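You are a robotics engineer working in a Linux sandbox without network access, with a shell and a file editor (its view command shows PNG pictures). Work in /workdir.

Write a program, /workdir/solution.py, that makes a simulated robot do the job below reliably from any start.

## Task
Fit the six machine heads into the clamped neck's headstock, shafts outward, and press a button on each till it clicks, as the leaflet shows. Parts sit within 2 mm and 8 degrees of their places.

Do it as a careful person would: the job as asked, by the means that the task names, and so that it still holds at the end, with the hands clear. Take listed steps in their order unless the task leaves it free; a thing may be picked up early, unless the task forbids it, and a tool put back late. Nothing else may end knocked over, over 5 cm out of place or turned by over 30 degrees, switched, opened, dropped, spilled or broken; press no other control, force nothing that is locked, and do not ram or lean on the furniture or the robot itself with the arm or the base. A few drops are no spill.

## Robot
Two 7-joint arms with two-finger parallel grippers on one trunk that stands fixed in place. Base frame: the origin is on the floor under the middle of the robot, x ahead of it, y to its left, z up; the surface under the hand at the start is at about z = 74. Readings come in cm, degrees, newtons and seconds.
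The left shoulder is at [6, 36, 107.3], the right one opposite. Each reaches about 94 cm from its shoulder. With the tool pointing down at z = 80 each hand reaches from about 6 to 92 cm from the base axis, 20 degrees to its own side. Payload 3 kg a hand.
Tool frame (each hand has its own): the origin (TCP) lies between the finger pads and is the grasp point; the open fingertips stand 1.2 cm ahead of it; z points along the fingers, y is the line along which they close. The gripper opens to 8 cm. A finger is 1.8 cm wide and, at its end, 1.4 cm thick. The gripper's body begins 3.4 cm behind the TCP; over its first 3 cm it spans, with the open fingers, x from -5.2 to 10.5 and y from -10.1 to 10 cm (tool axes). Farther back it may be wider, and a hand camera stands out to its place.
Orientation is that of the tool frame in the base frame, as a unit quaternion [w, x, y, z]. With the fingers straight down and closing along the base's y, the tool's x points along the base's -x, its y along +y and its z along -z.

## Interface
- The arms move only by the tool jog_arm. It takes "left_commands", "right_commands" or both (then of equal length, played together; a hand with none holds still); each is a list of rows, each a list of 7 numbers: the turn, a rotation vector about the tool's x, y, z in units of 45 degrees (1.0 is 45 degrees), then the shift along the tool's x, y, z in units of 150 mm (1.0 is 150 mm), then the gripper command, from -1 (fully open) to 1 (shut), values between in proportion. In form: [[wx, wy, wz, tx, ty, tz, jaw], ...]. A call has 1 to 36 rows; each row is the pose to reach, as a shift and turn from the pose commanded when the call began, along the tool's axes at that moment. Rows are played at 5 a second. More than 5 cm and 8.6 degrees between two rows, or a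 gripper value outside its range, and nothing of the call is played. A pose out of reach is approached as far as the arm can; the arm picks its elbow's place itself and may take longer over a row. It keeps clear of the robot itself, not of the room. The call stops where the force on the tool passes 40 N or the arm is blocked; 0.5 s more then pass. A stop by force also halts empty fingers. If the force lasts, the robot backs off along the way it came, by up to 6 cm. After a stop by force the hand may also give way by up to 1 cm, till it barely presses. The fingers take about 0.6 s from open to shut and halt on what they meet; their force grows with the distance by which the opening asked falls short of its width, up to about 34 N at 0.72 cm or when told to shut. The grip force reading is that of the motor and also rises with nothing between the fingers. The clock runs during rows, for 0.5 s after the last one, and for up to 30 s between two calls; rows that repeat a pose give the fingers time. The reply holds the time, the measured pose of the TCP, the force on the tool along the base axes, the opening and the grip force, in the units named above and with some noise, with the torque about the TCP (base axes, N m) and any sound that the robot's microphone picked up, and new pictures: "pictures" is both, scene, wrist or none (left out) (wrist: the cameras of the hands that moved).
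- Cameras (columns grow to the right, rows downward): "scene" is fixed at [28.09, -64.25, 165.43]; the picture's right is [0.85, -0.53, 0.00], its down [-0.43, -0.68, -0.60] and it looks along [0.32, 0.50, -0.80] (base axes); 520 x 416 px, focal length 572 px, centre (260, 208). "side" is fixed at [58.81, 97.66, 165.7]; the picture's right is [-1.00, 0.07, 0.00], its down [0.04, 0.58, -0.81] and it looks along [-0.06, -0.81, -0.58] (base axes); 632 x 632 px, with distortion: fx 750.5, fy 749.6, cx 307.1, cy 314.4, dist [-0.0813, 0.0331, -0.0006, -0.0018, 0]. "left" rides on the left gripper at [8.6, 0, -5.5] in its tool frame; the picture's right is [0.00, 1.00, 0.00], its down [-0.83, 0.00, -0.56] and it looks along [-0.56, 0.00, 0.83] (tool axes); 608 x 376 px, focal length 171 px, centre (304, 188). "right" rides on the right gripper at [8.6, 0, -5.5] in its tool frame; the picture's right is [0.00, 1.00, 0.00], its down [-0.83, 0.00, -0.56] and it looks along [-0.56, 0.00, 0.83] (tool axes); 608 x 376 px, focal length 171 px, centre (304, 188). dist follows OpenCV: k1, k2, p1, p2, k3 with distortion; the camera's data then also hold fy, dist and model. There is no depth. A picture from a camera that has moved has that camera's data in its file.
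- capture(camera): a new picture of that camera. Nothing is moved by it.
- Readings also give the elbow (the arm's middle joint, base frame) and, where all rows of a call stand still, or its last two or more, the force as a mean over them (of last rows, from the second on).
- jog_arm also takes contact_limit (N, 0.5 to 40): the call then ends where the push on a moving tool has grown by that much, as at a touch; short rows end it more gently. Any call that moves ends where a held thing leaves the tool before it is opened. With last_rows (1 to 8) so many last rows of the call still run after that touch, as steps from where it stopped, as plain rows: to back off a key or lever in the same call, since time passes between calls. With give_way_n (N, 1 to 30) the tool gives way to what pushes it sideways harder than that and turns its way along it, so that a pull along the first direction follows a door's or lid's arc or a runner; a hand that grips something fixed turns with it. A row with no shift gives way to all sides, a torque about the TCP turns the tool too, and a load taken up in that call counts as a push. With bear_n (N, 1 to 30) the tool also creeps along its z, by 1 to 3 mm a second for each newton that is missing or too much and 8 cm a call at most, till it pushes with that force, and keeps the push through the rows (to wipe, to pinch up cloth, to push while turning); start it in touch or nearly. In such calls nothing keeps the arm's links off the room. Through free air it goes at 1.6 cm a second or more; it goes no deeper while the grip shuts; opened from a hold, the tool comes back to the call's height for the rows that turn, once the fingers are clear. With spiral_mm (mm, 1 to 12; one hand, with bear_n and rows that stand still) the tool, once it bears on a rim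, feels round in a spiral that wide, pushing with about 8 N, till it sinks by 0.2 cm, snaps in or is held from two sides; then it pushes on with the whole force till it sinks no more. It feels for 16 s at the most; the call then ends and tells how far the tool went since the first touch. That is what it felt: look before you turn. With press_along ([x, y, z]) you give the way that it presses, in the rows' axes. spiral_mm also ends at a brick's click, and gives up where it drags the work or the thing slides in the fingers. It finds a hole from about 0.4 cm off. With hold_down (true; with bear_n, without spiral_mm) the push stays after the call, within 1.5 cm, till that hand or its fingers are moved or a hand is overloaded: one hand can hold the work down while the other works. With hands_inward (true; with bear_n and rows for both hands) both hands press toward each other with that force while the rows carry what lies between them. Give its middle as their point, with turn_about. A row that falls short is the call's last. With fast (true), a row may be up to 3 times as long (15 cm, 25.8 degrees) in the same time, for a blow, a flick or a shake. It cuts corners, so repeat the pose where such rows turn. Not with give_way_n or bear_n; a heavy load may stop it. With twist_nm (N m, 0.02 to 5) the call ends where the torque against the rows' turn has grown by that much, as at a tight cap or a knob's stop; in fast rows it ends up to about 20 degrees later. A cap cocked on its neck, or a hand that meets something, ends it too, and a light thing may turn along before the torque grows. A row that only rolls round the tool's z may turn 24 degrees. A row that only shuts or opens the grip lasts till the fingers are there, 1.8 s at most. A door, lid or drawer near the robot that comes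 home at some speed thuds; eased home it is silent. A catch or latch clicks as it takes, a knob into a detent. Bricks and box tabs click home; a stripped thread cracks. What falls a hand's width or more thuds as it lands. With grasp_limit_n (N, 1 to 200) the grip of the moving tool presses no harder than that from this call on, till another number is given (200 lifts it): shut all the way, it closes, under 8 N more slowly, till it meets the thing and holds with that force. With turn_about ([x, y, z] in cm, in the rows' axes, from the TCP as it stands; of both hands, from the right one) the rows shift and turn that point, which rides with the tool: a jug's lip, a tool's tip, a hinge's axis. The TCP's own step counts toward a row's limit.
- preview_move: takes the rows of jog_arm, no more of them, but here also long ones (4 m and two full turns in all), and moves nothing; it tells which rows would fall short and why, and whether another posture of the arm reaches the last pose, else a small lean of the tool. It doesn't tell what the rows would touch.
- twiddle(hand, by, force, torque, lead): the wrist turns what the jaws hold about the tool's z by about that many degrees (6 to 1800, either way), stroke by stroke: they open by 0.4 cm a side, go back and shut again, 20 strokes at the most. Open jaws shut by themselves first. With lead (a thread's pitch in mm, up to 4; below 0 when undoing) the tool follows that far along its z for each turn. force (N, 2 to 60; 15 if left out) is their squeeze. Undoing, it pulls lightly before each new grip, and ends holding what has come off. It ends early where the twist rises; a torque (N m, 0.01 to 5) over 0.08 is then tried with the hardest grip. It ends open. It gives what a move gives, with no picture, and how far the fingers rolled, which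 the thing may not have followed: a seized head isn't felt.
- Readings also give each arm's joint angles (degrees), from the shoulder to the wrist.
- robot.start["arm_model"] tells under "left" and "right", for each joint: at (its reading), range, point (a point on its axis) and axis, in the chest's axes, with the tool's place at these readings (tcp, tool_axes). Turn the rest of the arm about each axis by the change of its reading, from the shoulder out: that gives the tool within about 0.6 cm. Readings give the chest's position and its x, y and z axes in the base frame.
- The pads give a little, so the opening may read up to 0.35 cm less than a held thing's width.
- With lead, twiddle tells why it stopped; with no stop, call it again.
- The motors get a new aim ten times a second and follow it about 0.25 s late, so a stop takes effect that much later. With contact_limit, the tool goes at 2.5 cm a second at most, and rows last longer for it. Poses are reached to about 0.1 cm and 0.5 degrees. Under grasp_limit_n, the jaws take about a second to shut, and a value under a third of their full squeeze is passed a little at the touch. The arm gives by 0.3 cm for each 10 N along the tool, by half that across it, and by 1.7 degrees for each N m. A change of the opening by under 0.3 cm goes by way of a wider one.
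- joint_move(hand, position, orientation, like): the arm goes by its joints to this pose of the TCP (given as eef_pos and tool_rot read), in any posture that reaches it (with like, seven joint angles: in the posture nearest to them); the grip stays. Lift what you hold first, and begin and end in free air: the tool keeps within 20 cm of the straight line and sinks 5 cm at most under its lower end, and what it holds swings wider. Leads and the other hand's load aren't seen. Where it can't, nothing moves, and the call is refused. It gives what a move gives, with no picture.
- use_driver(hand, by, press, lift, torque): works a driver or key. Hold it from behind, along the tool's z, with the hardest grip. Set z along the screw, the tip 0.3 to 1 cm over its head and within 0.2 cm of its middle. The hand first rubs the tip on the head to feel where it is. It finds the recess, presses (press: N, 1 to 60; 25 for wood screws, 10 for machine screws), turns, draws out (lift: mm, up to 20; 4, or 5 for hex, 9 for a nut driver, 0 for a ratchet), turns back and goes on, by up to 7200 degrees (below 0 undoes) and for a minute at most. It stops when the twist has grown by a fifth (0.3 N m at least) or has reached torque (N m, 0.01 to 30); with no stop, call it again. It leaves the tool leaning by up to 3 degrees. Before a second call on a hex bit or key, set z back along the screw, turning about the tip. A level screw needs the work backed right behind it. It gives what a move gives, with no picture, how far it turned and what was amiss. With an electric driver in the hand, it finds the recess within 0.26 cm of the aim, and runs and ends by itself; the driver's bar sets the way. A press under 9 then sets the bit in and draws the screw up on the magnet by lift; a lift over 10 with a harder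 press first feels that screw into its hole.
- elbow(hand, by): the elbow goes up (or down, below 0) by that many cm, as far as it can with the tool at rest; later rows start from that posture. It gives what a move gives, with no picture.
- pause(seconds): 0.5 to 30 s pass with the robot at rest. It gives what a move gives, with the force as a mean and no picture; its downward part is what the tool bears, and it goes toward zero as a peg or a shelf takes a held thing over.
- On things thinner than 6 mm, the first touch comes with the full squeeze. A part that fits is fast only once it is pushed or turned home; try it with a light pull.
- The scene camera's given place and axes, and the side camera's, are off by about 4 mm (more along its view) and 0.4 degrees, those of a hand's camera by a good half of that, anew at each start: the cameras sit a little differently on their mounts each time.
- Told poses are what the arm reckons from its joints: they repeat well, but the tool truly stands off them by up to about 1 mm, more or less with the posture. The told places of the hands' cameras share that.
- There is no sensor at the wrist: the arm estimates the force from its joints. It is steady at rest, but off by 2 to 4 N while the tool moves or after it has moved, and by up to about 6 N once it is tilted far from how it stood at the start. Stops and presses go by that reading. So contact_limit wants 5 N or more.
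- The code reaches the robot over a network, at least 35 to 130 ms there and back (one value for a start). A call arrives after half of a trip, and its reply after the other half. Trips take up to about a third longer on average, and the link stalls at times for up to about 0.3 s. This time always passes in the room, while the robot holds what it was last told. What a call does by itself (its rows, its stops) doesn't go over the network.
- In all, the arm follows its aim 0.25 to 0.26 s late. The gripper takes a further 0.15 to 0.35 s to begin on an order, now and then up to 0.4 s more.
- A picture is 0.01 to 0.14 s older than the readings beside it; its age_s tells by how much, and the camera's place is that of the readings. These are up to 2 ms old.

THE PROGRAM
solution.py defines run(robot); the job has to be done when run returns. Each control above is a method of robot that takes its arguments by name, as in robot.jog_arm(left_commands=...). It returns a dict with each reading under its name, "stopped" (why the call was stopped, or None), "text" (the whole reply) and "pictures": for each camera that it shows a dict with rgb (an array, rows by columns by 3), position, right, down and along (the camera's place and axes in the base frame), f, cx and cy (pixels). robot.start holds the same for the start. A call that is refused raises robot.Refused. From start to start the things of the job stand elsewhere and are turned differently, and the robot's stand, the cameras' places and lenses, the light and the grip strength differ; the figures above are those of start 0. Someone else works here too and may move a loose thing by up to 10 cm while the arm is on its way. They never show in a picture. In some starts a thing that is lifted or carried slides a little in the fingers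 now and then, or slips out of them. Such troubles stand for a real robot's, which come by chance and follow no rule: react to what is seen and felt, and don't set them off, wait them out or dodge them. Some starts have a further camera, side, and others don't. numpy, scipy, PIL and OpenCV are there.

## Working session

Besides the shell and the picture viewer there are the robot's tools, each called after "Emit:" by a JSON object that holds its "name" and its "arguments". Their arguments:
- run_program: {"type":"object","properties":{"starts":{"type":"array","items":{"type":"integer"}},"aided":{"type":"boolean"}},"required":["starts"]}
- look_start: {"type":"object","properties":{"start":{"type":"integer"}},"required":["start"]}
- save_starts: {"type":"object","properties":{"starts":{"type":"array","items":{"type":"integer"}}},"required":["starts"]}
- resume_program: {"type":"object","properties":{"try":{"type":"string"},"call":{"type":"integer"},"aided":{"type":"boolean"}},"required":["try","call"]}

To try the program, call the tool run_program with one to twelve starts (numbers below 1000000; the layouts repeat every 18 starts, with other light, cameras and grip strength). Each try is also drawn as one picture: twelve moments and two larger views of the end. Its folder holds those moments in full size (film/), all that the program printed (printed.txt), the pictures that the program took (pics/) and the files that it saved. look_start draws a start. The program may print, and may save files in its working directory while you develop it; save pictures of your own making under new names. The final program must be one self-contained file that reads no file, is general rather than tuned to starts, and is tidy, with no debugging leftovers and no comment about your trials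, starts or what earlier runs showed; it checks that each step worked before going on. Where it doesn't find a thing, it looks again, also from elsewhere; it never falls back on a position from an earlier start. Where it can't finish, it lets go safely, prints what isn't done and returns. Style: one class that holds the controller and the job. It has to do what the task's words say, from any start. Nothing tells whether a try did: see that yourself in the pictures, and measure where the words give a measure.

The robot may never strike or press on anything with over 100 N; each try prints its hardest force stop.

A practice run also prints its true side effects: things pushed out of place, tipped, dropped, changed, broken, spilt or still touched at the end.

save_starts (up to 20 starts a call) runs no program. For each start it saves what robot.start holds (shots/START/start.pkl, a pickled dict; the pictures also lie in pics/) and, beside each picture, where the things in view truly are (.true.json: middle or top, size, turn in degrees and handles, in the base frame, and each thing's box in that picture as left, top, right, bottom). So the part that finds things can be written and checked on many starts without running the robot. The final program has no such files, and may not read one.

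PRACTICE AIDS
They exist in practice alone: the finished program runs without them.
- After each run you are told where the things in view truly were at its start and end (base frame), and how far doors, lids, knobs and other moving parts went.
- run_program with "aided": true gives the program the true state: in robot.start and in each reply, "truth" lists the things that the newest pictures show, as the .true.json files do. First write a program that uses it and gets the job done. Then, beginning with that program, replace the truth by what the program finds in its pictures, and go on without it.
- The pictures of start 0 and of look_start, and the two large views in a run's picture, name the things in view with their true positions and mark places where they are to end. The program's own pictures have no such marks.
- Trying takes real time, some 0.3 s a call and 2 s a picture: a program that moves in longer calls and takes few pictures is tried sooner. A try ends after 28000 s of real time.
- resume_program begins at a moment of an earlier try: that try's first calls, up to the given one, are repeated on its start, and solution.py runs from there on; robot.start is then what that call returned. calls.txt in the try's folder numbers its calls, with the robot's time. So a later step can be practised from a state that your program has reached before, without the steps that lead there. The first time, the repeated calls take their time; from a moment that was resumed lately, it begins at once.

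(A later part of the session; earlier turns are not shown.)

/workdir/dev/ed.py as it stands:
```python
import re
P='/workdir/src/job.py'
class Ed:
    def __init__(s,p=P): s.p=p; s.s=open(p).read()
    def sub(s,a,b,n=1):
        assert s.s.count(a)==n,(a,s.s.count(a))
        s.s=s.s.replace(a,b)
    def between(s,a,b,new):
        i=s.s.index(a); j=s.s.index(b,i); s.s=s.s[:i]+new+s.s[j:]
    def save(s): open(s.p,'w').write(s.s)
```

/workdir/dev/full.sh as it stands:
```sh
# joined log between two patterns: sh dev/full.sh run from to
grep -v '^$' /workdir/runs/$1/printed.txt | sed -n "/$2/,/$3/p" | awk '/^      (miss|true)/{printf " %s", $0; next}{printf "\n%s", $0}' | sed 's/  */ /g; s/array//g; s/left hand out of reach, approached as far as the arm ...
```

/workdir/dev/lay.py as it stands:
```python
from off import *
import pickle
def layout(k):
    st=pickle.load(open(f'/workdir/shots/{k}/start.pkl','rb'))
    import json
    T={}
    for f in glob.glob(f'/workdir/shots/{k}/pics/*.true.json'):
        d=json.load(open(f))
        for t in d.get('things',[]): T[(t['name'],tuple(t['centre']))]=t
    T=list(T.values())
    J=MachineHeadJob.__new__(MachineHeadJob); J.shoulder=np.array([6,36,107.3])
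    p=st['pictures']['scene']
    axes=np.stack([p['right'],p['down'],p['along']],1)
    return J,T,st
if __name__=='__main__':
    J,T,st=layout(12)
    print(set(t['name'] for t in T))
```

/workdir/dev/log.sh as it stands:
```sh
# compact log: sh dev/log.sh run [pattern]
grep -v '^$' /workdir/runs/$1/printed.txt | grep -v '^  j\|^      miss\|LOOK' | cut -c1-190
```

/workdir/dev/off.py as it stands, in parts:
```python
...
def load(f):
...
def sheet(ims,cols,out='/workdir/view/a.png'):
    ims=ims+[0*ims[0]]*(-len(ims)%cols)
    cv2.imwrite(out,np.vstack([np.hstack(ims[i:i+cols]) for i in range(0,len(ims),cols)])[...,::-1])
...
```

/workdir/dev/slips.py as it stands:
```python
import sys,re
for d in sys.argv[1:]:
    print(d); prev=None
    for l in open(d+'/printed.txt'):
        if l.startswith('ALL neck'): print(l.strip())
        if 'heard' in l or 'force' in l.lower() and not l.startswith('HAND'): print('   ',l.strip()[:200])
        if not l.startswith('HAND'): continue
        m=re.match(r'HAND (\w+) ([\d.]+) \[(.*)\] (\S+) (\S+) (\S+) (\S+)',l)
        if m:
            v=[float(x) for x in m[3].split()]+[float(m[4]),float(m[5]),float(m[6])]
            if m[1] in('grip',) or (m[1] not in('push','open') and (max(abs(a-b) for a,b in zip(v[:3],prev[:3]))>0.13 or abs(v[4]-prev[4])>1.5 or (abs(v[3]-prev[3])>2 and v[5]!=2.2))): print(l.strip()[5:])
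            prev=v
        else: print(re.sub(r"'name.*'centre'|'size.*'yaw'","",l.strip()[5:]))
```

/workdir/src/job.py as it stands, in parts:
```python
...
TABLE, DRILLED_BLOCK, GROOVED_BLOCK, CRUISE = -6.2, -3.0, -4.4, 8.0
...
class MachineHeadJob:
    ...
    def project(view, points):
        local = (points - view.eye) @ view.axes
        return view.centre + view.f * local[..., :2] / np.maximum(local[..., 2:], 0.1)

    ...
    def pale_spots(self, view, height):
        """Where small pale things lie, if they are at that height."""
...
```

```bash
cd /workdir && sh dev/full.sh 015_start6 'STEP fit_head far hole 1' 'STEP fit_head far hole 2' 200 | head -24;  sh dev/full.sh 015_start6 'STEP fit_button far hole 3' 'STEP fit_button near hole 1' 330 | sed -n '16,38p'; sh dev/full.sh 015_start6 'STEP fit_button near hole 3' 'END' 330 | head -30
```

```text
STEP fit_head far hole 1 call 13
 j14 t23 travel<sightings n24 [54.93 6.86 99.64] [-21.4 0.4 0. ] F [ 0. -1.4 0.6] op 8.01 
 j15 t25 travel<sightings n6 [ 54.57 10. 101.31] [ 0.1 -0.2 -0. ] F [ 1.3 -0.8 1. ] op 8.01 miss [-0.07 -0.04 0.05]
 LOOK v007_sightings call 16
 j17 t27 travel<sightings n8 [ 54.7 0.07 101.23] [ 0.2 -0.1 0.1] F [ 1.3 -0.8 0.7] op 8.01 miss [ 0.02 0.03 -0.03]
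 LOOK v008_sightings call 18
SIGHT [[47.7, 12.2, 78.3], [49.9, 7.5, 78.4], [52.3, 2.9, 78.3], [53.6, 15.2, 78.2], [55.9, 10.6, 78.3], [56.9, -9.1, 75.8], [70.0, 4.1, 76.6], [72.2, 8.4, 77.1], [74.7, 1.3, 76.6], [75.1, 12.8, 76.7]
 j19 t30 travel<sightings n9 [ 44.71 9.97 101.26] [ 0.2 -0.1 0.1] F [0.4 0.2 0.3] op 8.01 miss [ 0.07 -0.03 0. ]
 LOOK v009_sightings call 20
 j21 t32 travel<sightings n8 [ 44.63 0.03 101.3 ] [ 0.2 0.2 -0.3] F [ 0.7 -1.2 -0. ] op 8.01 miss [-0.05 0.03 0.04]
 LOOK v010_sightings call 22
SIGHT [[47.5, 12.2, 78.3], [49.8, 7.5, 78.2], [53.5, 15.2, 78.1], [56.9, -9.3, 75.4], [55.2, 10.4, 78.8], [58.6, 5.8, 77.5], [70.2, 4.1, 76.6], [72.4, 8.5, 76.8], [75.0, 12.9, 76.8], [74.0, 1.3, 77.3]
 j23 t35 travel<sightings n10 [ 64.65 6.07 101.3 ] [ 0.3 -0. 0.1] F [ 1. -1.4 0.6] op 8.01 miss [-0. -0.01 0.04]
 LOOK v011_sightings call 24
 j25 t37 travel<sightings n10 [ 64.67 -3.92 101.23] [ 0.3 -0. 0.1] F [ 0.5 -1.6 1.7] op 8.01 miss [-0.02 -0. -0.03]
 LOOK v012_sightings call 26
SIGHT [[50.4, 7.7, 78.3], [49.6, 13.2, 78.0], [52.3, 2.8, 78.4], [53.7, 15.3, 78.1], [56.0, 10.6, 78.1], [57.1, -9.4, 75.4], [58.3, 5.9, 78.3], [64.3, -9.4, 75.4], [64.8, -32.4, 79.7], [70.1, 4.1, 76.
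 j27 t41 travel<sightings n13 [ 54.7 22.05 101.23] [ 0.3 -0. 0.1] F [0.6 0.5 0.8] op 8.01 miss [ 0.11 0.01 -0.03]
 LOOK v013_sightings call 28
 j29 t43 travel<sightings n8 [ 54.6 12.01 101.31] [-0.2 0. 0. ] F [ 0.6 -0.5 0.9] op 8.01 miss [-0.03 -0.03 0.05]
 LOOK v014_sightings call 30
SIGHT [[47.6, 12.2, 78.4], [52.2, 3.0, 78.5], [53.7, 15.2, 78.3], [56.1, 10.5, 78.1], [57.0, -9.0, 75.7], [58.4, 5.9, 78.2], [58.9, -8.1, 75.7], [69.8, 4.2, 77.0], [72.6, 8.6, 76.8], [74.9, 1.1, 76.5]
 j31 t46 travel<sightings n11 [ 42.66 -6.02 101.35] [ 0.5 -0.1 -0.2] F [ 1.3 -0.2 0.1] op 8.01 miss [-0.04 -0.02 0.09]
 LOOK v063_thread_button call 222
 FIT thread_button<fit_button 0.68 [ 0.05 0. 0. 0. 0. -1.4 ] | est-true [0.07 0.06 0.03] yaw -0 tilt 90 span 4.0
 FIT thread_button<fit_button 0.67 [0.11 0.01 0. 0. 0.18 0. ] | est-true [0.09 0.03 0.02] yaw -9 tilt 90 span 2.2
 j223 t371 settle<thread_button n2 [ 67.89 -12.93 82.06] [ 0.5 0. -2.1] F [ 0.2 -0.6 0.5] op 0.76 true settle [(([ 4.67, -0.09, 0.64]), -82.0, 90, [79.8, 82.0])] miss [-0.06 0.02 -0.01]
 j224 t372 settle<thread_button n2 [ 67.96 -13. 82.06] [ 0.5 0. -2.1] F [ 0.5 -0.4 -0.6] op 0.76 true settle [(([ 4.67, -0.19, 0.64]), -82.0, 90, [79.7, 82.0])] miss [ 0.01 -0.05 -0.01]
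 j225 t372 settle<thread_button n2 [ 67.94 -12.85 82.08] [-0.1 -0. -2.1] F [0.8 0.6 1. ] op 0.76 true settle [(([4.67, 0.01, 0.64]), -82.0, 90, [79.8, 82.0])] miss [-0.01 0.1 0.01]
 j226 t376 thread_button<fit_button n12 [ 66.89 -13.03 82.09] [ 0.3 0.2 -1.7] F [ 3.5 -0.4 -1.1] op 0.76 true thread_button [(([ 3.57, -0.19, 0.64]), -90.0, 90, [79.8, 82.0])] miss [ 0.01 -0.08 0.02]
 j227 t377 set_fingers<thread_button n2 [ 66.88 -13.03 82.08] [ 0.5 0.4 -1.8] F [ 3.6 -0.2 -0.9] op 1.96 true set_fingers [(([ 3.57, -0.19, 0.64]), -103.0, 90, [79.8, 82.0])]
 j228 t378 shift<thread_button n4 [ 66.89 -13.06 84.28] [ 0.5 0.4 -1.8] F [ 1. -0.6 1.4] op 1.96 true shift [(([ 3.57, -0.19, 0.64]), -103.0, 90, [79.8, 82.0])] miss [ 0.01 -0.03 0. ]
 j229 t380 settle<level_button n4 [ 67.05 -10.57 83.93] [ 0. -0.2 -0.1] F [ 1. 0.3 -0.6] op 0.0 true settle [(([ 3.57, -0.19, 0.64]), -103.0, 90, [79.8, 82.0])] miss [ 0.02 0.04 -0.03]
 j230 t386 level_button<press_button n26 [ 67.01 -12.91 83.21] [ 0. -0.1 -0.1] F [ 0.8 0.1 -0.6] op 0.0 true level_button [(([ 3.57, -0.19, 0.64]), 87.0, 90, [80.5, 81.3])] miss [-0.03 -0. -0.05]
 j231 t387 travel<inspect_button n3 [ 69.43 -12.87 83.91] [ 0.3 0.1 -1.6] F [1.4 1.8 1.5] op 0.0 miss [-0.03 0.01 0. ]
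 j232 t389 inspect_button<press_button n5 [ 69.51 -12.91 81.74] [ 0.3 -0.2 -1.9] F [ 2.5 -0.4 0.4] op 0.0 miss [ 0.05 -0.03 0.03]
 LOOK v064_button_on_shaft call 233
 FIT button_on_shaft<button_on_shaft 0.71 [ 0.05 -0.02 0. 0. 0. -1.73] | est-true [0.07 0.04 0.03] yaw 0 tilt 90 span 4.0
 SHAFT far hole 3 {'gap': 0.09, 'aside': -0.14, 'roll': 0.15} [(([ 3.57, -0.19, 0.64]), 87.0, 90, [80.5, 81.3])]
 j234 t390 settle<push_button n2 [ 69.15 -12.86 81.73] [ 0.3 -0.2 -1.9] F [2.2 0. 1.2] op 0.0 true settle [(([ 3.57, -0.19, 0.64]), 87.0, 90, [80.5, 81.3])] miss [-0.01 0.03 0.02]
 j235 t392 push_button<press_button n10 [ 68.66 -12.83 81.82] [ 0.4 -0.3 -2.3] F [0.4 0.1 0.1] op 0.0 stopped in row 9 (left hand): the force on the tool passed its limit at 40 N (the readings are from after the stop); the commanded pose is now the measured one ['heard: snap', 'stops so far: 1, the hardest at 40 N', 'stopped in 
far hole 3: the arm was stopped: stopped in row 9 (left hand): the force on the tool passed its limit at 40 N (the readings are from after the stop); the commanded pose is now the measured one
 j236 t394 shift<attempt n6 [ 68.6 -12.82 85.77] [ 0.3 -0.2 -2.3] F [ 0.6 -0.6 0.2] op 0.0 ['stops so far: 1, the hardest at 40 N'] miss [-0.06 0.01 -0.05]
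 j237 t396 settle<level_button n5 [ 67.02 -10.59 83.95] [ 0.3 -0.2 -0. ] F [ 2.1 -1.1 0.6] op 0.0 ['stops so far: 1, the hardest at 40 N'] true settle [(([ 3.37, -0.29, 0.64]), 87.0, 90, [80.5, 81.4])] miss [-0.01 0.02 -0.01]
 j238 t401 level_button<press_button n26 [ 67.07 -12.98 83.3 ] [-0.2 0.2 -0.3] F [ 3.2 -0.3 1.4] op 0.0 ['stops so far: 1, the hardest at 40 N'] true level_button [(([ 3.37, -0.19, 0.64]), 88.0, 90, [80.5, 81.4])] miss [ 0.03 -0.07 0.04]
 j239 t402 travel<inspect_button n2 [ 69.4 -12.85 83.88] [ 0.3 -0.2 -1.4] F [ 1.9 -2.4 0.3] op 0.0 ['stops so far: 1, the hardest at 40 N'] miss [-0.06 0.03 -0.03]

STEP fit_button near hole 3 call 325
 j326 t543 travel<close_look n18 [73.77 13.56 83.79] [-121.1 -0.2 0. ] F [ 0.7 -1.2 0.3] op 2.21 ['stops so far: 2, the hardest at 40 N'] miss [ 0.06 -0.05 -0.12]
 LOOK v079_close_look call 327
 j328 t544 close_look<fetch n4 [79.67 9.98 81.86] [-121.2 -0.1 -0.1] F [ 1.8 -0.5 1.4] op 2.21 ['stops so far: 2, the hardest at 40 N'] miss [-0.03 -0.01 -0.05]
 LOOK v080_close_look call 329
 FLIP [1.15, 0.99]
 FITT close_look<fetch 0.70 [-0.05 -0.23 0. 0. 0. -0.08] [-121.2 0. 0. ] | est-true [-0.11 0.01 0.06] yaw -89 tilt 90 span 2.2
 FIT close_look<fetch 0.83 [0.04 0.01 0. 0. 0. 0.34] | est-true [-0.07 0.02 0.06] yaw -89 tilt 90 span 2.2
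 j330 t546 settle<grasp n4 [79.57 10.08 79.37] [-121.2 -0.1 0.1] F [ 0.3 -1. 0.7] op 2.21 ['stops so far: 2, the hardest at 40 N'] miss [ 0.06 -0.03 0.06]
 j331 t548 grasp<fetch n6 [79.55 10.12 77.36] [-120.6 -0.1 0.1] F [ 1.6 -0.4 -0.7] op 2.21 ['stops so far: 2, the hardest at 40 N'] miss [ 0.04 0.01 -0.05]
 j332 t549 set_fingers<grasp n2 [79.55 10.13 77.37] [-120.6 -0.1 0.1] F [ 1.5 -0.8 -0.3] op 0.76 ['stops so far: 2, the hardest at 40 N']
 j333 t550 shift<fetch n3 [79.55 10.1 78.87] [-120.6 -0.1 0.1] F [ 3.1 -0.6 0.3] op 0.76 ['stops so far: 2, the hardest at 40 N'] miss [ 0. -0.03 0. ]
 j334 t555 travel<thread_button n22 [ 53.12 -12.89 87.11] [-180.1 -0.6 -0.5] F [2.8 0. 0.5] op 0.0 stopped in row 21 (left hand): the held thing left the tool; the commanded pose is now the measured one ['heard: thud', 'stops so far: 2, the hardest at 40 N', 'stopped in row 21 (left hand): the held thing left the tool; the comma
near hole 3: the part slipped out of the fingers
 j335 t557 shift<attempt n6 [ 53.12 -12.85 91.22] [-180.1 -0.6 -0.3] F [ 0.8 -0.6 0.3] op 0.0 ['stops so far: 2, the hardest at 40 N'] miss [0. 0.04 0.11]
 j336 t562 travel<sightings n24 [ 58. 7.28 100.01] [-21.2 -0.1 0.1] F [ 3.2 -1.2 0.3] op 0.0 ['stops so far: 2, the hardest at 40 N']
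 j337 t564 travel<sightings n6 [ 60.61 10. 101.27] [ 0.1 -0.2 -0.2] F [1. 0.2 0.1] op 0.0 ['stops so far: 2, the hardest at 40 N'] miss [-0.03 -0.07 0.01]
 LOOK v081_sightings call 338
 j339 t566 travel<sightings n8 [ 60.68 0.16 101.29] [ 0.1 -0. 0.1] F [2.2 0.2 0.5] op 0.0 ['stops so far: 2, the hardest at 40 N'] miss [0. 0.09 0.03]
 LOOK v082_sightings call 340
SIGHT [[45.2, -9.2, 76.0], [57.1, -9.4, 75.2], [61.8, -21.1, 80.3], [64.3, -9.3, 75.4], [84.5, -49.3, 77.3]]
 j341 t569 travel<sightings n9 [ 50.59 10.03 101.26] [0.2 0.1 0.1] F [ 0.1 -0.4 0.7] op 0.0 ['stops so far: 2, the hardest at 40 N'] miss [-0.05 0. 0. ]
 LOOK v083_sightings call 342
 j343 t571 travel<sightings n8 [ 50.7 -0. 101.32] [0.2 0.1 0.1] F [ 1.7 -0.7 0.9] op 0.0 ['stops so far: 2, the hardest at 40 N'] miss [ 0.02 -0.03 0.06]
 LOOK v084_sightings call 344
SIGHT [[44.6, -9.3, 76.1], [56.9, -9.3, 75.5], [84.6, -49.6, 76.4]]
 j345 t574 travel<sightings n11 [ 70.63 6.13 101.18] [ 0.1 -0.1 -0.2] F [ 1.7 -0.7 -0.2] op 0.0 ['stops so far: 2, the hardest at 40 N'] miss [-0.02 0.02 -0.08]
 LOOK v085_sightings call 346
 j347 t577 travel<sightings n13 [ 70.73 -3.89 101.29] [0.1 0. 0. ] F [ 1.6 -0.3 0.2] op 0.0 ['stops so far: 2, the hardest at 40 N'] miss [0.04 0. 0.03]
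```

```bash
cd /workdir && sh dev/log.sh 015_start6 | sed -n '/STEP fit_head far hole 1/,/STEP fit_head far hole 2/p' | grep -v SIGHT | head -14; cat > dev/t.py <<'EOF'
from off import *
ims=[]
for n in (7,8,15,16,83,84):
    J,v=load(glob.glob(f'/workdir/runs/015_start6/v{n:03d}*')[0])
    im=v.rgb.astype(np.uint8).copy()
    im=cv2.resize(im,None,fx=2,fy=2,interpolation=cv2.INTER_CUBIC)
    for s in J.pale_spots(v,J.centre[2]+GROOVED_BLOCK): cv2.circle(im,tuple((J.project(v,s)*2).round().astype(int).tolist()),11,(255,255,0),1)
    cv2.putText(im,v.name,(303,22),0,.5,(255,255,0),1)
    ims.append(im[:440,300:1000])
sheet(ims,2)
print([t for t in v.truth if 'button' in t['name'] and t['centre'][2]<78])
EOF
cd dev; python3 t.py
```

```text
STEP fit_head far hole 1 call 13
SURVEY head [([45.8, 11.5, 77.3], 27), ([47.4, 12.2, 77.3], 27), ([52.1, 14.8, 77.3], 27), ([49.0, 7.0, 77.3], 27), ([54.8, 10.0, 77.3], 27), ([51.3, 2.5, 77.3], 27), ([57.4, 5.6, 77.3], 27)
  FLIP [0.18, 0.6]
  FITT close_look<fetch 0.34 [-0.96  0.12  0.    0.    0.   -4.14] [-157.2    0.     0. ] | est-true [ 1.63 -0.02  0.03] yaw -3 tilt 90 span 3.9
  FITT close_look<fetch 0.34 [-0.96 -0.07  0.    0.    0.    8.42] [-156.7    0.     0. ] | est-true [ 1.64 -0.02  0.03] yaw -3 tilt 90 span 3.9
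far hole 1: the head is no longer where it was
SURVEY head [([47.1, 12.0, 77.3], 24), ([53.2, 15.0, 77.3], 24), ([49.2, 7.4, 77.3], 24), ([54.8, 10.2, 77.3], 24), ([50.9, 2.5, 77.3], 24), ([57.0, 5.6, 77.3], 24)]
  FLIP [1.02, 0.57]
  FITT close_look<fetch 0.64 [ 0.25 -0.02  0.    0.    0.    1.71] [26.  0.  0.] | est-true [0.1  0.06 0.03] yaw -0 tilt 90 span 3.9
  FIT close_look<fetch 0.70 [-0.    0.01  0.    0.    0.    0.19] | est-true [0.1  0.07 0.03] yaw 0 tilt 90 span 3.9
  FITT head_in_hand<insert_head 0.46 [0.05 0.   0.28 0.   0.46 0.91] [ 1.2  0.5 -0.2] | est-true [0.11 0.04 0.03] yaw 1 tilt 90 span 3.9
  FITT head_in_seat<true_head 0.62 [ 0.07 -0.01  0.    0.    0.   -1.17] [-0.9  0.   0. ] | est-true [0.12 0.05 0.03] yaw 0 tilt 90 span 4.0
STEP fit_head far hole 2 call 62
[{'name': 'tuning button', 'centre': [44.6, -9.3, 75.1], 'size': [2.2, 0.8, 2.2], 'yaw': -163.0, 'tilt': 0, 'foot_top_z': [74.0, 76.2]}]
```

View /workdir/view/a.png

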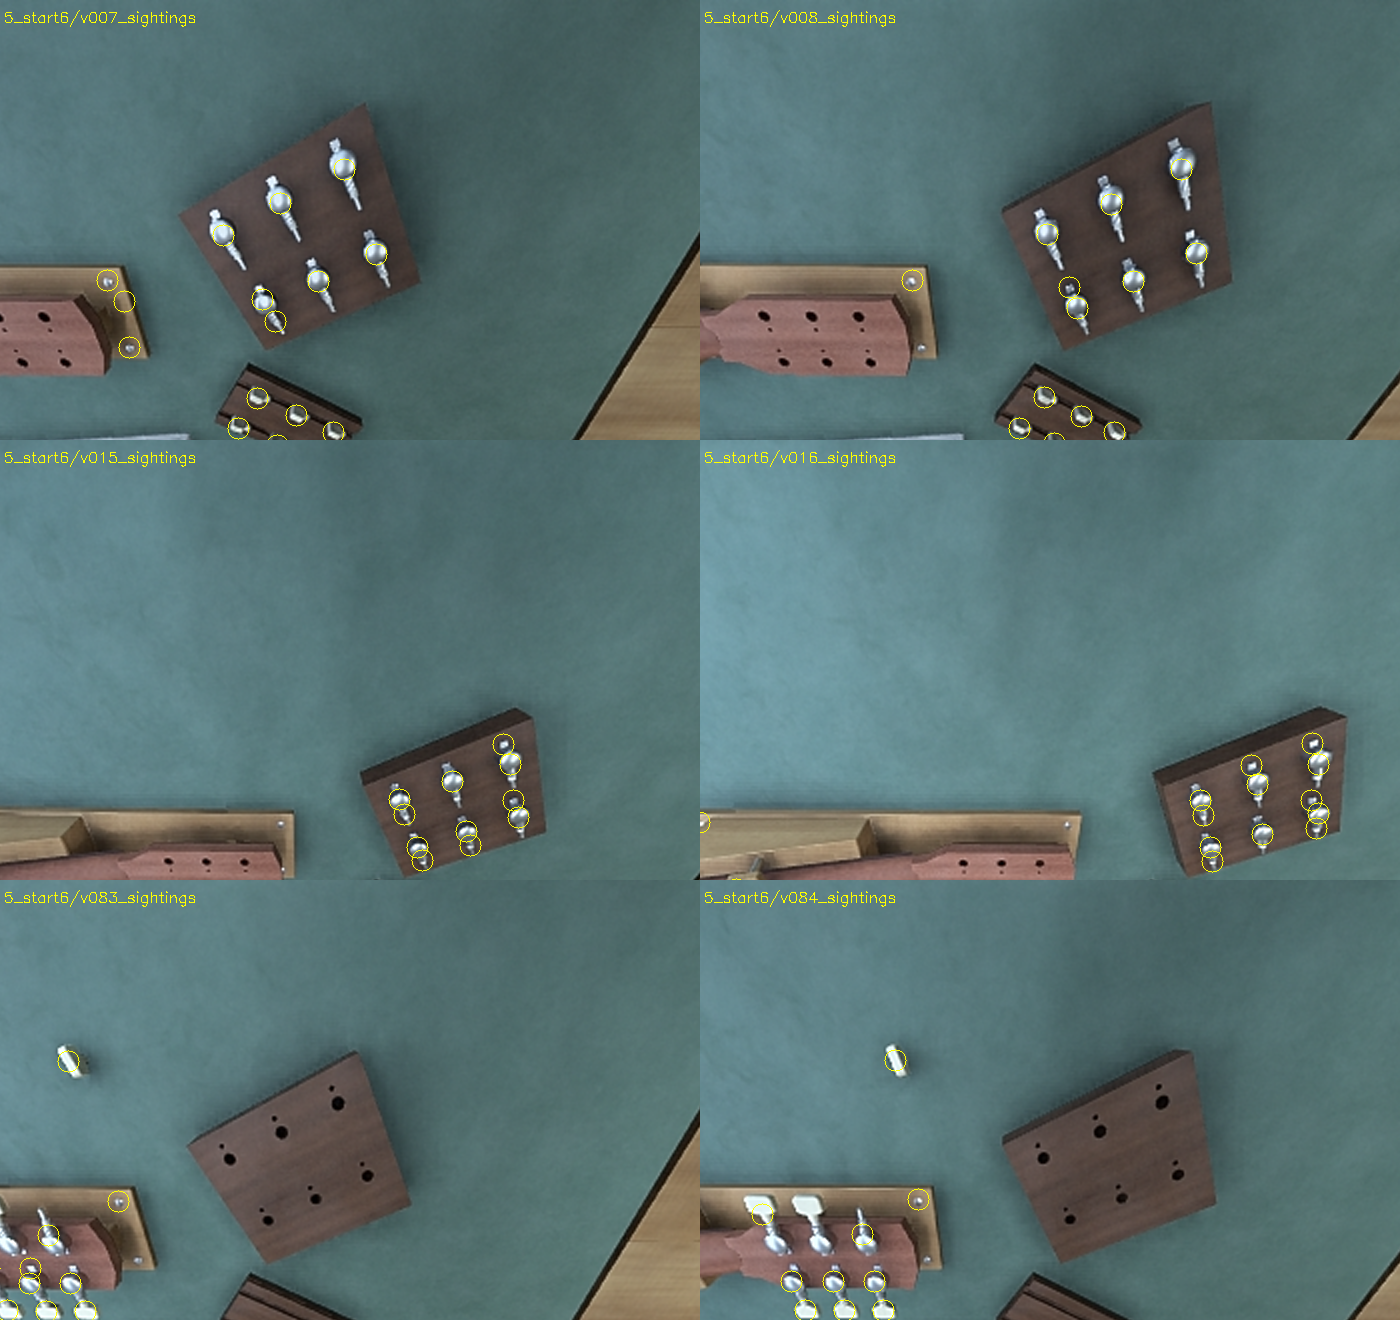

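```bash
cd /workdir
for r in 015_start{12,11,17,6}; do echo $r; sh dev/full.sh $r 'STEP fit_button' 'END' 400 | grep ' push_button<' | sed 's/true push.*miss/miss/; s/op 0.0//; s/\[.stops so[^]]*\]//' | awk '{$1="";$2="";print}' | cut -c1-150 | head -9; done; for r in runs/01[345]_start*; do echo -n "$r: "; grep 'FITT head_in_hand' $r/printed.txt | sed 's/.*insert_head //; s/|.*span/ sp/; s/ \[[^]]*\] *sp/ sp/' | python3 -c "
import sys,re
for l in sys.stdin:
    v=[float(x) for x in re.findall(r'-?\d+\.?\d*',l)]
    if abs(v[3]-.3)>.15 or abs(v[5])>3 or v[-1]>4.05: print(f'(sc{v[0]} dz{v[3]-.3:.2f} p{v[5]:.0f})',end=' ')
print()"; done
```

```text
015_start12
  push_button<press_button n10 [ 73.3 -10.85 81.95] [ 0.1 -11.9 0.2] F [ 4.7 -0.6 -0.4] ['heard: snap'] miss [0.13 0.05 0.11]
  push_button<press_button n10 [73.36 -6.86 81.8 ] [ 0.5 -3.1 -0.1] F [ 2.7 -1.2 -0.2] ['heard: snap'] miss [0.13 0.04 0.09]
  push_button<press_button n9 [73.4 -2.82 81.73] [ 0.5 0. -0.3] F [ 3.3 -0.9 0. ] ['heard: snap'] miss [0.17 0.08 0.07]
  push_button<press_button n10 [ 57.99 -11.05 81.66] [-179.7 -0.2 -0.2] F [-5.6 -0.2 0.7] ['heard: snap'] miss [-0.13 -0.05 -0. ]
  push_button<centre_button n10 [ 57.99 -11.07 81.64] [-179.5 0.1 0.3] F [-2.3 -0.1 1.1] miss [-0.1 0.04 -0.02]
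  push_button<press_button n10 [57.99 -7.04 81.63] [-179.3 -0.1 0.1] F [-4.1 -0.6 0.9] ['heard: snap'] miss [-0.11 -0.04 -0.03]
  push_button<press_button n10 [58. -3.1 81.64] [-179.4 -0.1 -0.1] F [-4.9 -0.7 0.2] ['heard: snap'] miss [-0.07 -0.1 -0.02]
  push_button<centre_button n11 [57.99 -3.19 81.65] [-179.5 -0.2 0.2] F [-1.4 -0.3 0.5] miss [-0.05 -0.04 -0.01]
015_start11
  push_button<press_button n10 [ 73.25 -15.83 81.92] [ -0. -15.5 -11.7] F [ 4.8 -0.8 1.3] ['heard: snap'] miss [0.14 0.02 0.13]
  push_button<centre_button n11 [ 73.3 -15.68 81.87] [ 0.4 -15. -12.2] F [2. 0. 1.5] miss [0.16 0.04 0.08]
  push_button<centre_button n10 [ 73.27 -15.74 81.85] [ 0.1 -14.8 -11.8] F [ 2.5 -0.7 2.8] miss [ 0.13 -0.01 0.06]
  push_button<press_button n9 [ 73.29 -11.92 81.84] [ 0.3 -15.6 0.1] F [5.9 0.6 0.4] ['heard: snap'] miss [0.2 0.02 0.04]
  push_button<centre_button n11 [ 73.26 -11.97 81.98] [ -0.1 -15.1 0. ] F [6. 0.3 1.8] miss [0.14 0.08 0.18]
  push_button<press_button n10 [73.36 -7.91 81.8 ] [ 0.1 -6.3 0.1] F [3.6 0.5 0.5] ['heard: snap'] miss [0.19 0.03 0.13]
  push_button<press_button n10 [ 58.01 -16.02 81.53] [-179.5 -0.2 -0.2] F [-3.8 0.1 1.6] ['heard: snap'] miss [-0.09 -0.02 -0.05]
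  push_button<centre_button n11 [ 57.99 -15.87 81.57] [-180.1 -0. -0.3] F [-2.7 -0.9 0.7] miss [-0.07 0.02 -0.01]
  push_button<press_button n10 [ 57.99 -12.04 81.55] [-180. -0.2 -0.1] F [-4. 0.7 1.2] ['heard: snap'] miss [-0.09 -0.04 -0.03]
015_start17
  push_button<press_button n9 [ 68.35 -15.97 81.9 ] [ 0.2 -9.2 -0.2] F [ 5.1 -0.9 1. ] ['heard: snap'] miss [0.16 0.09 0.09]
  push_button<centre_button n12 [ 68.33 -16.09 81.9 ] [ 0.1 -8.7 -0. ] F [ 2.3 -1.6 0.5] miss [0.11 0.09 0.09]
  push_button<press_button n9 [ 68.41 -12. 81.73] [-0.2 0.1 -0. ] F [ 4.3 -0.9 -0.8] ['heard: snap'] miss [0.13 0.06 0.05]
  push_button<centre_button n13 [ 68.4 -12.21 81.78] [0.2 0.1 0. ] F [ 4.1 0.7 -0.5] miss [0.09 0.04 0.1 ]
  push_button<centre_button n11 [ 68.42 -11.92 81.73] [0.2 0.1 0. ] F [ 3.9 -0.1 0.1] miss [0.11 0.04 0.05]
  push_button<press_button n10 [68.44 -7.99 81.78] [-0.2 -0.3 0. ] F [ 4.5 -0.6 1.5] ['heard: snap'] miss [0.16 0.07 0.1 ]
  push_button<press_button n10 [ 53.02 -16.08 81.75] [-180.1 0. 0.1] F [-4.7 -0.4 1.3] ['heard: snap'] miss [-0.09 -0.05 0.07]
  push_button<press_button n10 [ 53. -12.06 81.66] [-180.2 -0.1 0. ] F [-3.2 1. 0. ] ['heard: snap'] miss [-0.12 -0.03 -0.02]
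  push_button<press_button n10 [52.98 -8.14 81.68] [-180.3 0. 0.1] F [-4.1 0.6 -0. ] ['heard: snap'] miss [-0.14 -0.11 0. ]
015_start6
  push_button<press_button n10 [ 68.29 -20.79 81.96] [ 0.6 -14.5 -10. ] F [2.6 0.4 0.7] ['heard: snap'] miss [0.1 0.04 0.04]
  push_button<centre_button n12 [ 68.28 -20.66 81.96] [ 0.4 -15.3 -10. ] F [2.1 0.6 0.3] miss [0.06 0.04 0.04]
  push_button<press_button n9 [ 68.34 -16.88 81.89] [ -0. -11.9 0.2] F [3.1 0.8 0.1] ['heard: snap'] miss [0.13 0.02 0. ]
  push_button<press_button n10 [ 68.66 -12.83 81.82] [ 0.4 -0.3 -2.3] F [0.4 0.1 0.1] stopped in row 9 (left hand): the force on the tool passed its l
  push_button<press_button n10 [ 68.42 -12.91 81.77] [ 0.3 0.1 -1.8] F [ 3.6 -0.6 0.2] miss [ 0.11 -0.02 0.06]
  push_button<press_button n10 [ 68.42 -12.81 81.83] [-0.1 -0.2 -1.8] F [5.5 0.3 2.5] miss [0.21 0.08 0.12]
  push_button<press_button n11 [ 68.38 -12.71 81.8 ] [ 0.5 -0.3 -1.7] F [ 6.9 -0.4 2.4] miss [0.27 0.18 0.09]
  push_button<press_button n10 [ 68.39 -12.73 81.76] [ 0.2 -0.5 -2.1] F [ 4.5 -1.3 0. ] miss [0.08 0.16 0.05]
  push_button<press_button n10 [ 53.01 -21.1 81.72] [-179.9 -0.2 0.1] F [-1.9 0.1 0.1] ['heard: snap', 'stops so far: 2, the hardest at 40 N'] miss [-
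runs/013_start1: 
runs/014_start0: (sc0.41 dz0.11 p1) 
runs/014_start1: 
runs/014_start11: (sc0.31 dz-0.06 p2) 
runs/014_start12: 
runs/015_start11: (sc0.34 dz-0.11 p2) 
runs/015_start12: 
runs/015_start17: 
runs/015_start6: 
```

```bash
cd /workdir && sh dev/full.sh 015_start6 'STEP fit_button far hole 3' 'STEP fit_button near hole 1' 900 | sed "s/\['stops so far[^]]*\]//; s/true [a-z_]* //; s/the force on the tool passed.*measured one/FORCE/" | sed -n '33,70p' | cut -c1-200; grep -n '235\|25[0-9]\|26[0-9]' runs/015_start6/calls.txt | cut -c1-200 | head -8
```

```text
 j235 t392 push_button<press_button n10 [ 68.66 -12.83 81.82] [ 0.4 -0.3 -2.3] F [0.4 0.1 0.1] op 0.0 stopped in row 9 (left hand): FORCE'] [(([ 3.37, -0.29, 0.64]), 87.0, 90, [80.5, 81.4])]
far hole 3: the arm was stopped: stopped in row 9 (left hand): FORCE
 j236 t394 shift<attempt n6 [ 68.6 -12.82 85.77] [ 0.3 -0.2 -2.3] F [ 0.6 -0.6 0.2] op 0.0  miss [-0.06 0.01 -0.05]
 j237 t396 settle<level_button n5 [ 67.02 -10.59 83.95] [ 0.3 -0.2 -0. ] F [ 2.1 -1.1 0.6] op 0.0  [(([ 3.37, -0.29, 0.64]), 87.0, 90, [80.5, 81.4])] miss [-0.01 0.02 -0.01]
 j238 t401 level_button<press_button n26 [ 67.07 -12.98 83.3 ] [-0.2 0.2 -0.3] F [ 3.2 -0.3 1.4] op 0.0  [(([ 3.37, -0.19, 0.64]), 88.0, 90, [80.5, 81.4])] miss [ 0.03 -0.07 0.04]
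 j239 t402 travel<inspect_button n2 [ 69.4 -12.85 83.88] [ 0.3 -0.2 -1.4] F [ 1.9 -2.4 0.3] op 0.0  miss [-0.06 0.03 -0.03]
 j240 t404 inspect_button<press_button n5 [ 69.5 -12.9 81.71] [ 0.2 0.2 -2.5] F [ 0. -0.9 0.1] op 0.0  miss [ 0.04 -0.02 0. ]
 LOOK v065_button_on_shaft call 241
 FIT button_on_shaft<button_on_shaft 0.71 [ 0.04 -0.06 0. 0. 0. -2.66] | est-true [ 0.06 -0.02 0.03] yaw -0 tilt 90 span 4.0
 SHAFT far hole 3 {'gap': 0.04, 'aside': -0.24, 'roll': -1.74} [(([ 3.37, -0.19, 0.64]), 88.0, 90, [80.5, 81.4])]
 j242 t405 settle<push_button n2 [ 69.17 -12.83 81.7 ] [ 0.3 -0.1 -2.1] F [ 0.4 1.6 -0.3] op 0.0  [(([ 3.37, -0.19, 0.64]), 88.0, 90, [80.5, 81.4])] miss [ 0.01 0.06 -0.01]
 j243 t408 push_button<press_button n10 [ 68.42 -12.91 81.77] [ 0.3 0.1 -1.8] F [ 3.6 -0.6 0.2] op 0.0  [(([ 3.37, -0.29, 0.74]), 87.0, 89, [80.6, 81.4])] miss [ 0.11 -0.02 0.06]
 j244 t409 shift<push_button n4 [ 69.27 -12.89 81.72] [ 0.3 0.2 -1.8] F [ 1.7 -0.2 0. ] op 0.0  [(([ 3.37, -0.29, 0.64]), 87.0, 90, [80.5, 81.4])] miss [-0.15 0.02 -0.05]
 j245 t410 settle<push_button n2 [ 69.19 -12.99 81.75] [ 0.2 -0.2 -2.1] F [ 2.7 -1. 0.8] op 0.0  [(([ 3.37, -0.29, 0.64]), 87.0, 90, [80.5, 81.4])] miss [ 0.03 -0.1 0.04]
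 j246 t411 settle<push_button n2 [ 69.22 -12.82 81.75] [ 0.2 -0.2 -2.1] F [ 1.7 -1.4 0.7] op 0.0  [(([ 3.37, -0.29, 0.64]), 87.0, 90, [80.5, 81.4])] miss [0.06 0.07 0.04]
 j247 t412 settle<push_button n2 [ 69.14 -12.9 81.61] [ 0.3 0.2 -1.8] F [ 0.7 -1.1 0.4] op 0.0  [(([ 3.37, -0.29, 0.64]), 87.0, 90, [80.5, 81.4])] miss [-0.02 -0.01 -0.1 ]
 j248 t415 push_button<press_button n10 [ 68.42 -12.81 81.83] [-0.1 -0.2 -1.8] F [5.5 0.3 2.5] op 0.0  [(([ 3.37, -0.19, 0.74]), 88.0, 89, [80.6, 81.5])] miss [0.21 0.08 0.12]
 j249 t416 shift<push_button n4 [ 69.22 -12.88 81.79] [-0.1 -0. -1.8] F [ 0.6 -0.2 1.1] op 0.0  [(([ 3.37, -0.19, 0.64]), 88.0, 90, [80.5, 81.4])] miss [-0.2 -0.07 -0.04]
 j250 t417 settle<push_button n2 [ 69.18 -12.88 81.74] [ 0.3 -0.1 -2.5] F [ 0.6 -0.1 1.8] op 0.0  [(([ 3.37, -0.19, 0.64]), 88.0, 90, [80.5, 81.4])] miss [0.02 0.01 0.03]
 j251 t420 push_button<press_button n11 [ 68.38 -12.71 81.8 ] [ 0.5 -0.3 -1.7] F [ 6.9 -0.4 2.4] op 0.0  [(([ 3.37, -0.09, 0.84]), 90.0, 88, [80.7, 81.5])] miss [0.27 0.18 0.09]
 j252 t421 shift<push_button n4 [ 69.06 -12.86 81.58] [ 0.5 0.1 -1.7] F [ 1.5 -0.9 0.9] op 0.0  [(([ 3.37, -0.09, 0.64]), 89.0, 90, [80.5, 81.4])] miss [-0.32 -0.15 -0.22]
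far hole 3: the button did not click
 j253 t423 shift<attempt n6 [ 69.11 -12.86 85.65] [ 0.3 0. -1.8] F [ 0.3 -0.2 0.2] op 0.0  miss [0.05 0. 0.07]
 j254 t425 settle<level_button n5 [ 66.95 -10.58 83.98] [0. 0.3 0. ] F [ 0. -0.6 1.6] op 0.0  [(([ 3.37, -0.09, 0.64]), 89.0, 90, [80.5, 81.4])] miss [-0.08 0.03 0.02]
 j255 t430 level_button<press_button n26 [ 67.08 -12.92 83.18] [ 0.3 -0.2 0.1] F [ 1.4 -1.3 -0.8] op 0.0  [(([ 3.47, -0.19, 0.64]), 89.0, 90, [80.5, 81.4])] miss [ 0.04 -0.01 -0.08]
 j256 t431 travel<inspect_button n2 [ 69.37 -12.93 83.87] [ 0.3 0.1 -1.7] F [0.5 0.5 0.2] op 0.0  miss [-0.09 -0.05 -0.04]
 j257 t433 inspect_button<press_button n5 [ 69.54 -12.9 81.83] [-0.1 -0.3 -2.1] F [ 0.4 0. -0.4] op 0.0  miss [ 0.08 -0.02 0.12]
 LOOK v066_button_on_shaft call 258
 FIT button_on_shaft<button_on_shaft 0.73 [ 0.04 -0.03 0. 0. 0. -1.22] | est-true [0.06 0.03 0.03] yaw 0 tilt 90 span 4.0
 SHAFT far hole 3 {'gap': 0.06, 'aside': -0.11, 'roll': -1.43} [(([ 3.47, -0.19, 0.64]), 89.0, 90, [80.5, 81.4])]
 j259 t434 settle<push_button n2 [ 69.15 -12.93 81.67] [ 0.5 0.4 -2.1] F [0.9 1.6 0.8] op 0.0  [(([ 3.47, -0.19, 0.64]), 89.0, 90, [80.5, 81.4])] miss [-0.01 -0.04 -0.04]
 j260 t437 push_button<press_button n10 [ 68.39 -12.73 81.76] [ 0.2 -0.5 -2.1] F [ 4.5 -1.3 0. ] op 0.0  [(([ 3.37, -0.09, 0.74]), 90.0, 89, [80.6, 81.5])] miss [0.08 0.16 0.05]
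 j261 t438 shift<push_button n4 [ 68.57 -12.79 81.76] [ 0.1 -0.7 -2.2] F [ 0.6 -0.3 1.2] op 0.0 stopped in row 2 (left hand): FORCE  [(([ 3.37, -0.19, 0.64]), 89.0, 90, [80.5, 81.4])]
far hole 3: the arm was stopped: stopped in row 2 (left hand): FORCE
 j262 t439 shift<attempt n6 [ 68.5 -12.8 85.77] [ 0.1 -0.7 -2.2] F [ 1.3 -0.3 0.4] op 0.0  miss [-0.07 -0.01 0.01]
STEP fit_button near hole 1 call 262
154:154 250.6 s jog_arm
155:155 250.6 s capture
156:156 256.1 s jog_arm
157:157 256.1 s capture
158:158 257.5 s jog_arm
159:159 257.6 s capture
160:160 259.3 s jog_arm
161:161 261.1 s jog_arm
```

View /workdir/runs/015_start6/film.png

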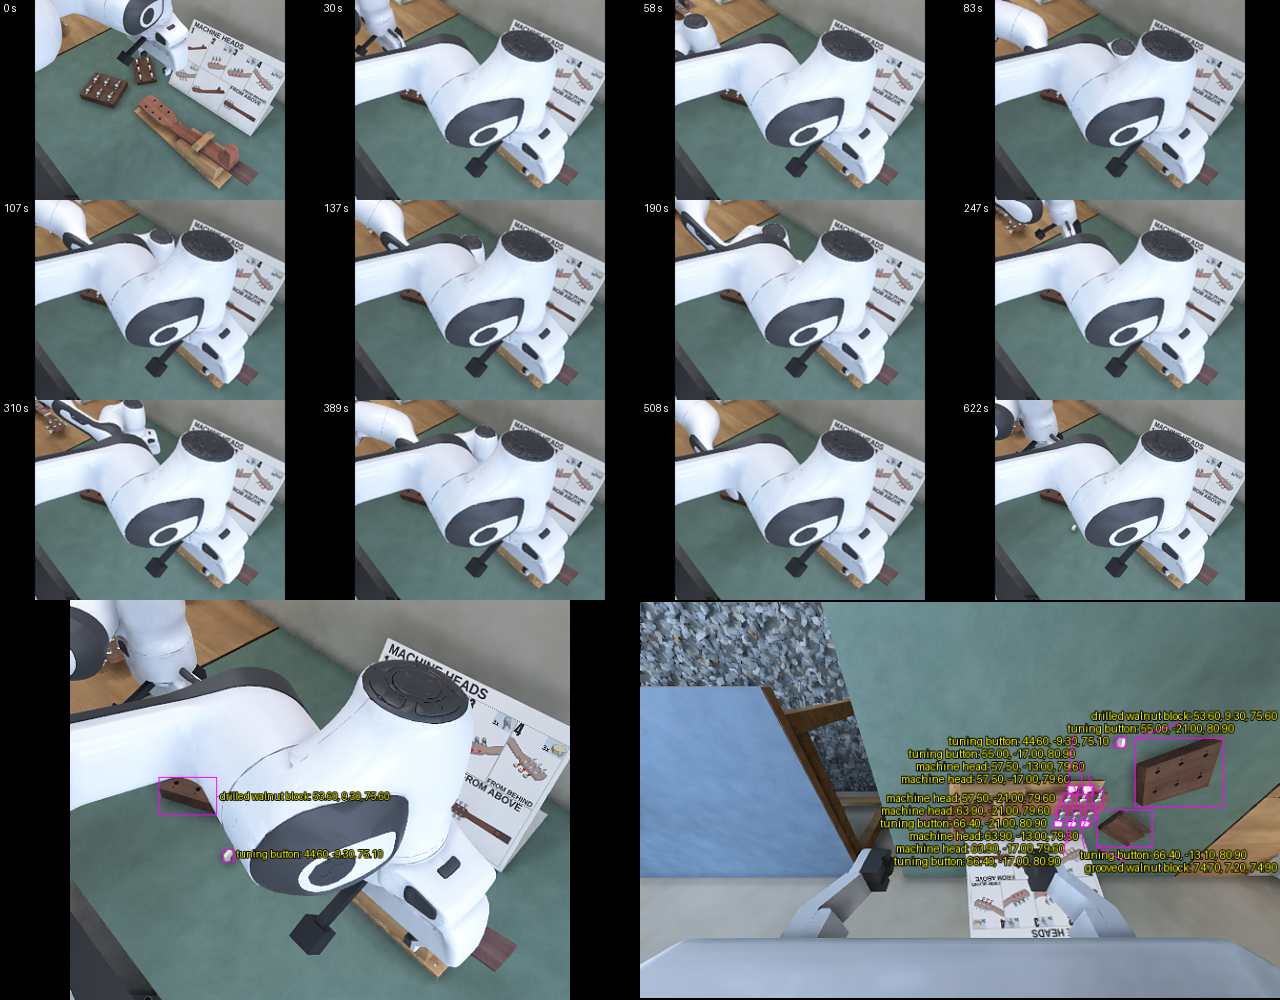

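```bash
cd /workdir && grep -n 'grasp_limit\|def \|jaw' dev/exp1.py | head -40; sed -n '/def do_head/,/^    def /p' dev/exp1.py | head -40; python3 dev/slips.py 2>&1 | head -40 | cut -c1-220
```

```text
3:def q2R(q): return Rot.from_quat([q[1],q[2],q[3],q[0]]).as_matrix()
4:def R2q(R):
6:def Rz(a): return Rot.from_euler('z',a,degrees=True).as_matrix()
7:def Ry(a): return Rot.from_euler('y',a,degrees=True).as_matrix()
8:def Rx(a): return Rot.from_euler('x',a,degrees=True).as_matrix()
11:    def __init__(s,robot):
12:        s.r=robot; s.last=robot.start; s.cmd={}; s.jaw={}
14:            s.cmd[h]=s.pose(h); s.jaw[h]=1-s.last[h+'_opening']/4
16:    def pose(s,h): return np.array(s.last[h+'_eef_pos'],float),q2R(s.last[h+'_tool_rot'])
17:    def rows(s,h,p,R,jaw,step=4.0,astep=7.5,hold=0):
21:        rows=[[*(w*k/n/45),*(d*k/n/15),jaw] for k in range(1,n+1)]
24:    def move(s,h,p=None,R=None,jaw=None,step=4.0,astep=7.5,hold=0,**kw):
27:        if jaw is None: jaw=s.jaw[h]
28:        s.jaw[h]=jaw
29:        rows=s.rows(h,p,R,jaw,step,astep,hold)
39:    def snap(s,cam,name):
46:    def look(s,h,target,dist,R):
49:    def tr(s,name,near,rad=6):
54:def view_of(pic,p,R):
61:def campose(v,mount):
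63:def project(v,X,mount):
66:def sample(img,uv):
69:def topview(v,mount,c,half,z,res):
75:def find_holes(v,mount,c,half=30,z=80.2,res=0.125):
92:def hole_edges(v,mount,centre,R,rad,reach):
106:def ba(vs,ctr,a,free_f=False,verbose=False,useM=True):
108:    def holes(x):
125:        def res(x,split=False):
136:def run(robot):
139:    def things(name): return [t for t in c.last['truth'] if name in t['name']]
140:    def snap(n):
142:    def inhand(name,tag):
159:        c.move(L,p+up(84)-3*R[:,0],R,jaw=0.1,hold=2); snap(f'h{k}a')
162:        c.move(L,p+up(78.65),R,step=1,hold=2); c.move(L,jaw=1,hold=3); inhand('head','grip')
171:        c.move(L,H+up(2.3),step=0.5,hold=2); c.move(L,jaw=0.3,hold=3); c.move(L,H+up(5),hold=2); snap(f'h{k}e'); inhand('head','left')
178:        c.move(L,p+up(8)-3*R[:,0],R,jaw=0.4,hold=2); snap(f'b{k}a')
181:        c.move(L,p+up(1.05),step=1,hold=2); c.move(L,jaw=1,hold=3); inhand('button','grip')
187:        c.move(L,jaw=-0.5,hold=3); inhand('button','open')
189:        c.move(L,S+up(5)+1.5*R[:,1]-2*R[:,0],jaw=0,hold=2); snap(f'b{k}d'); 
196:        c.move(L,p,hold=2); c.move(L,jaw=1,hold=3); inhand('button','grip'); snap(f'b{k}f')
```

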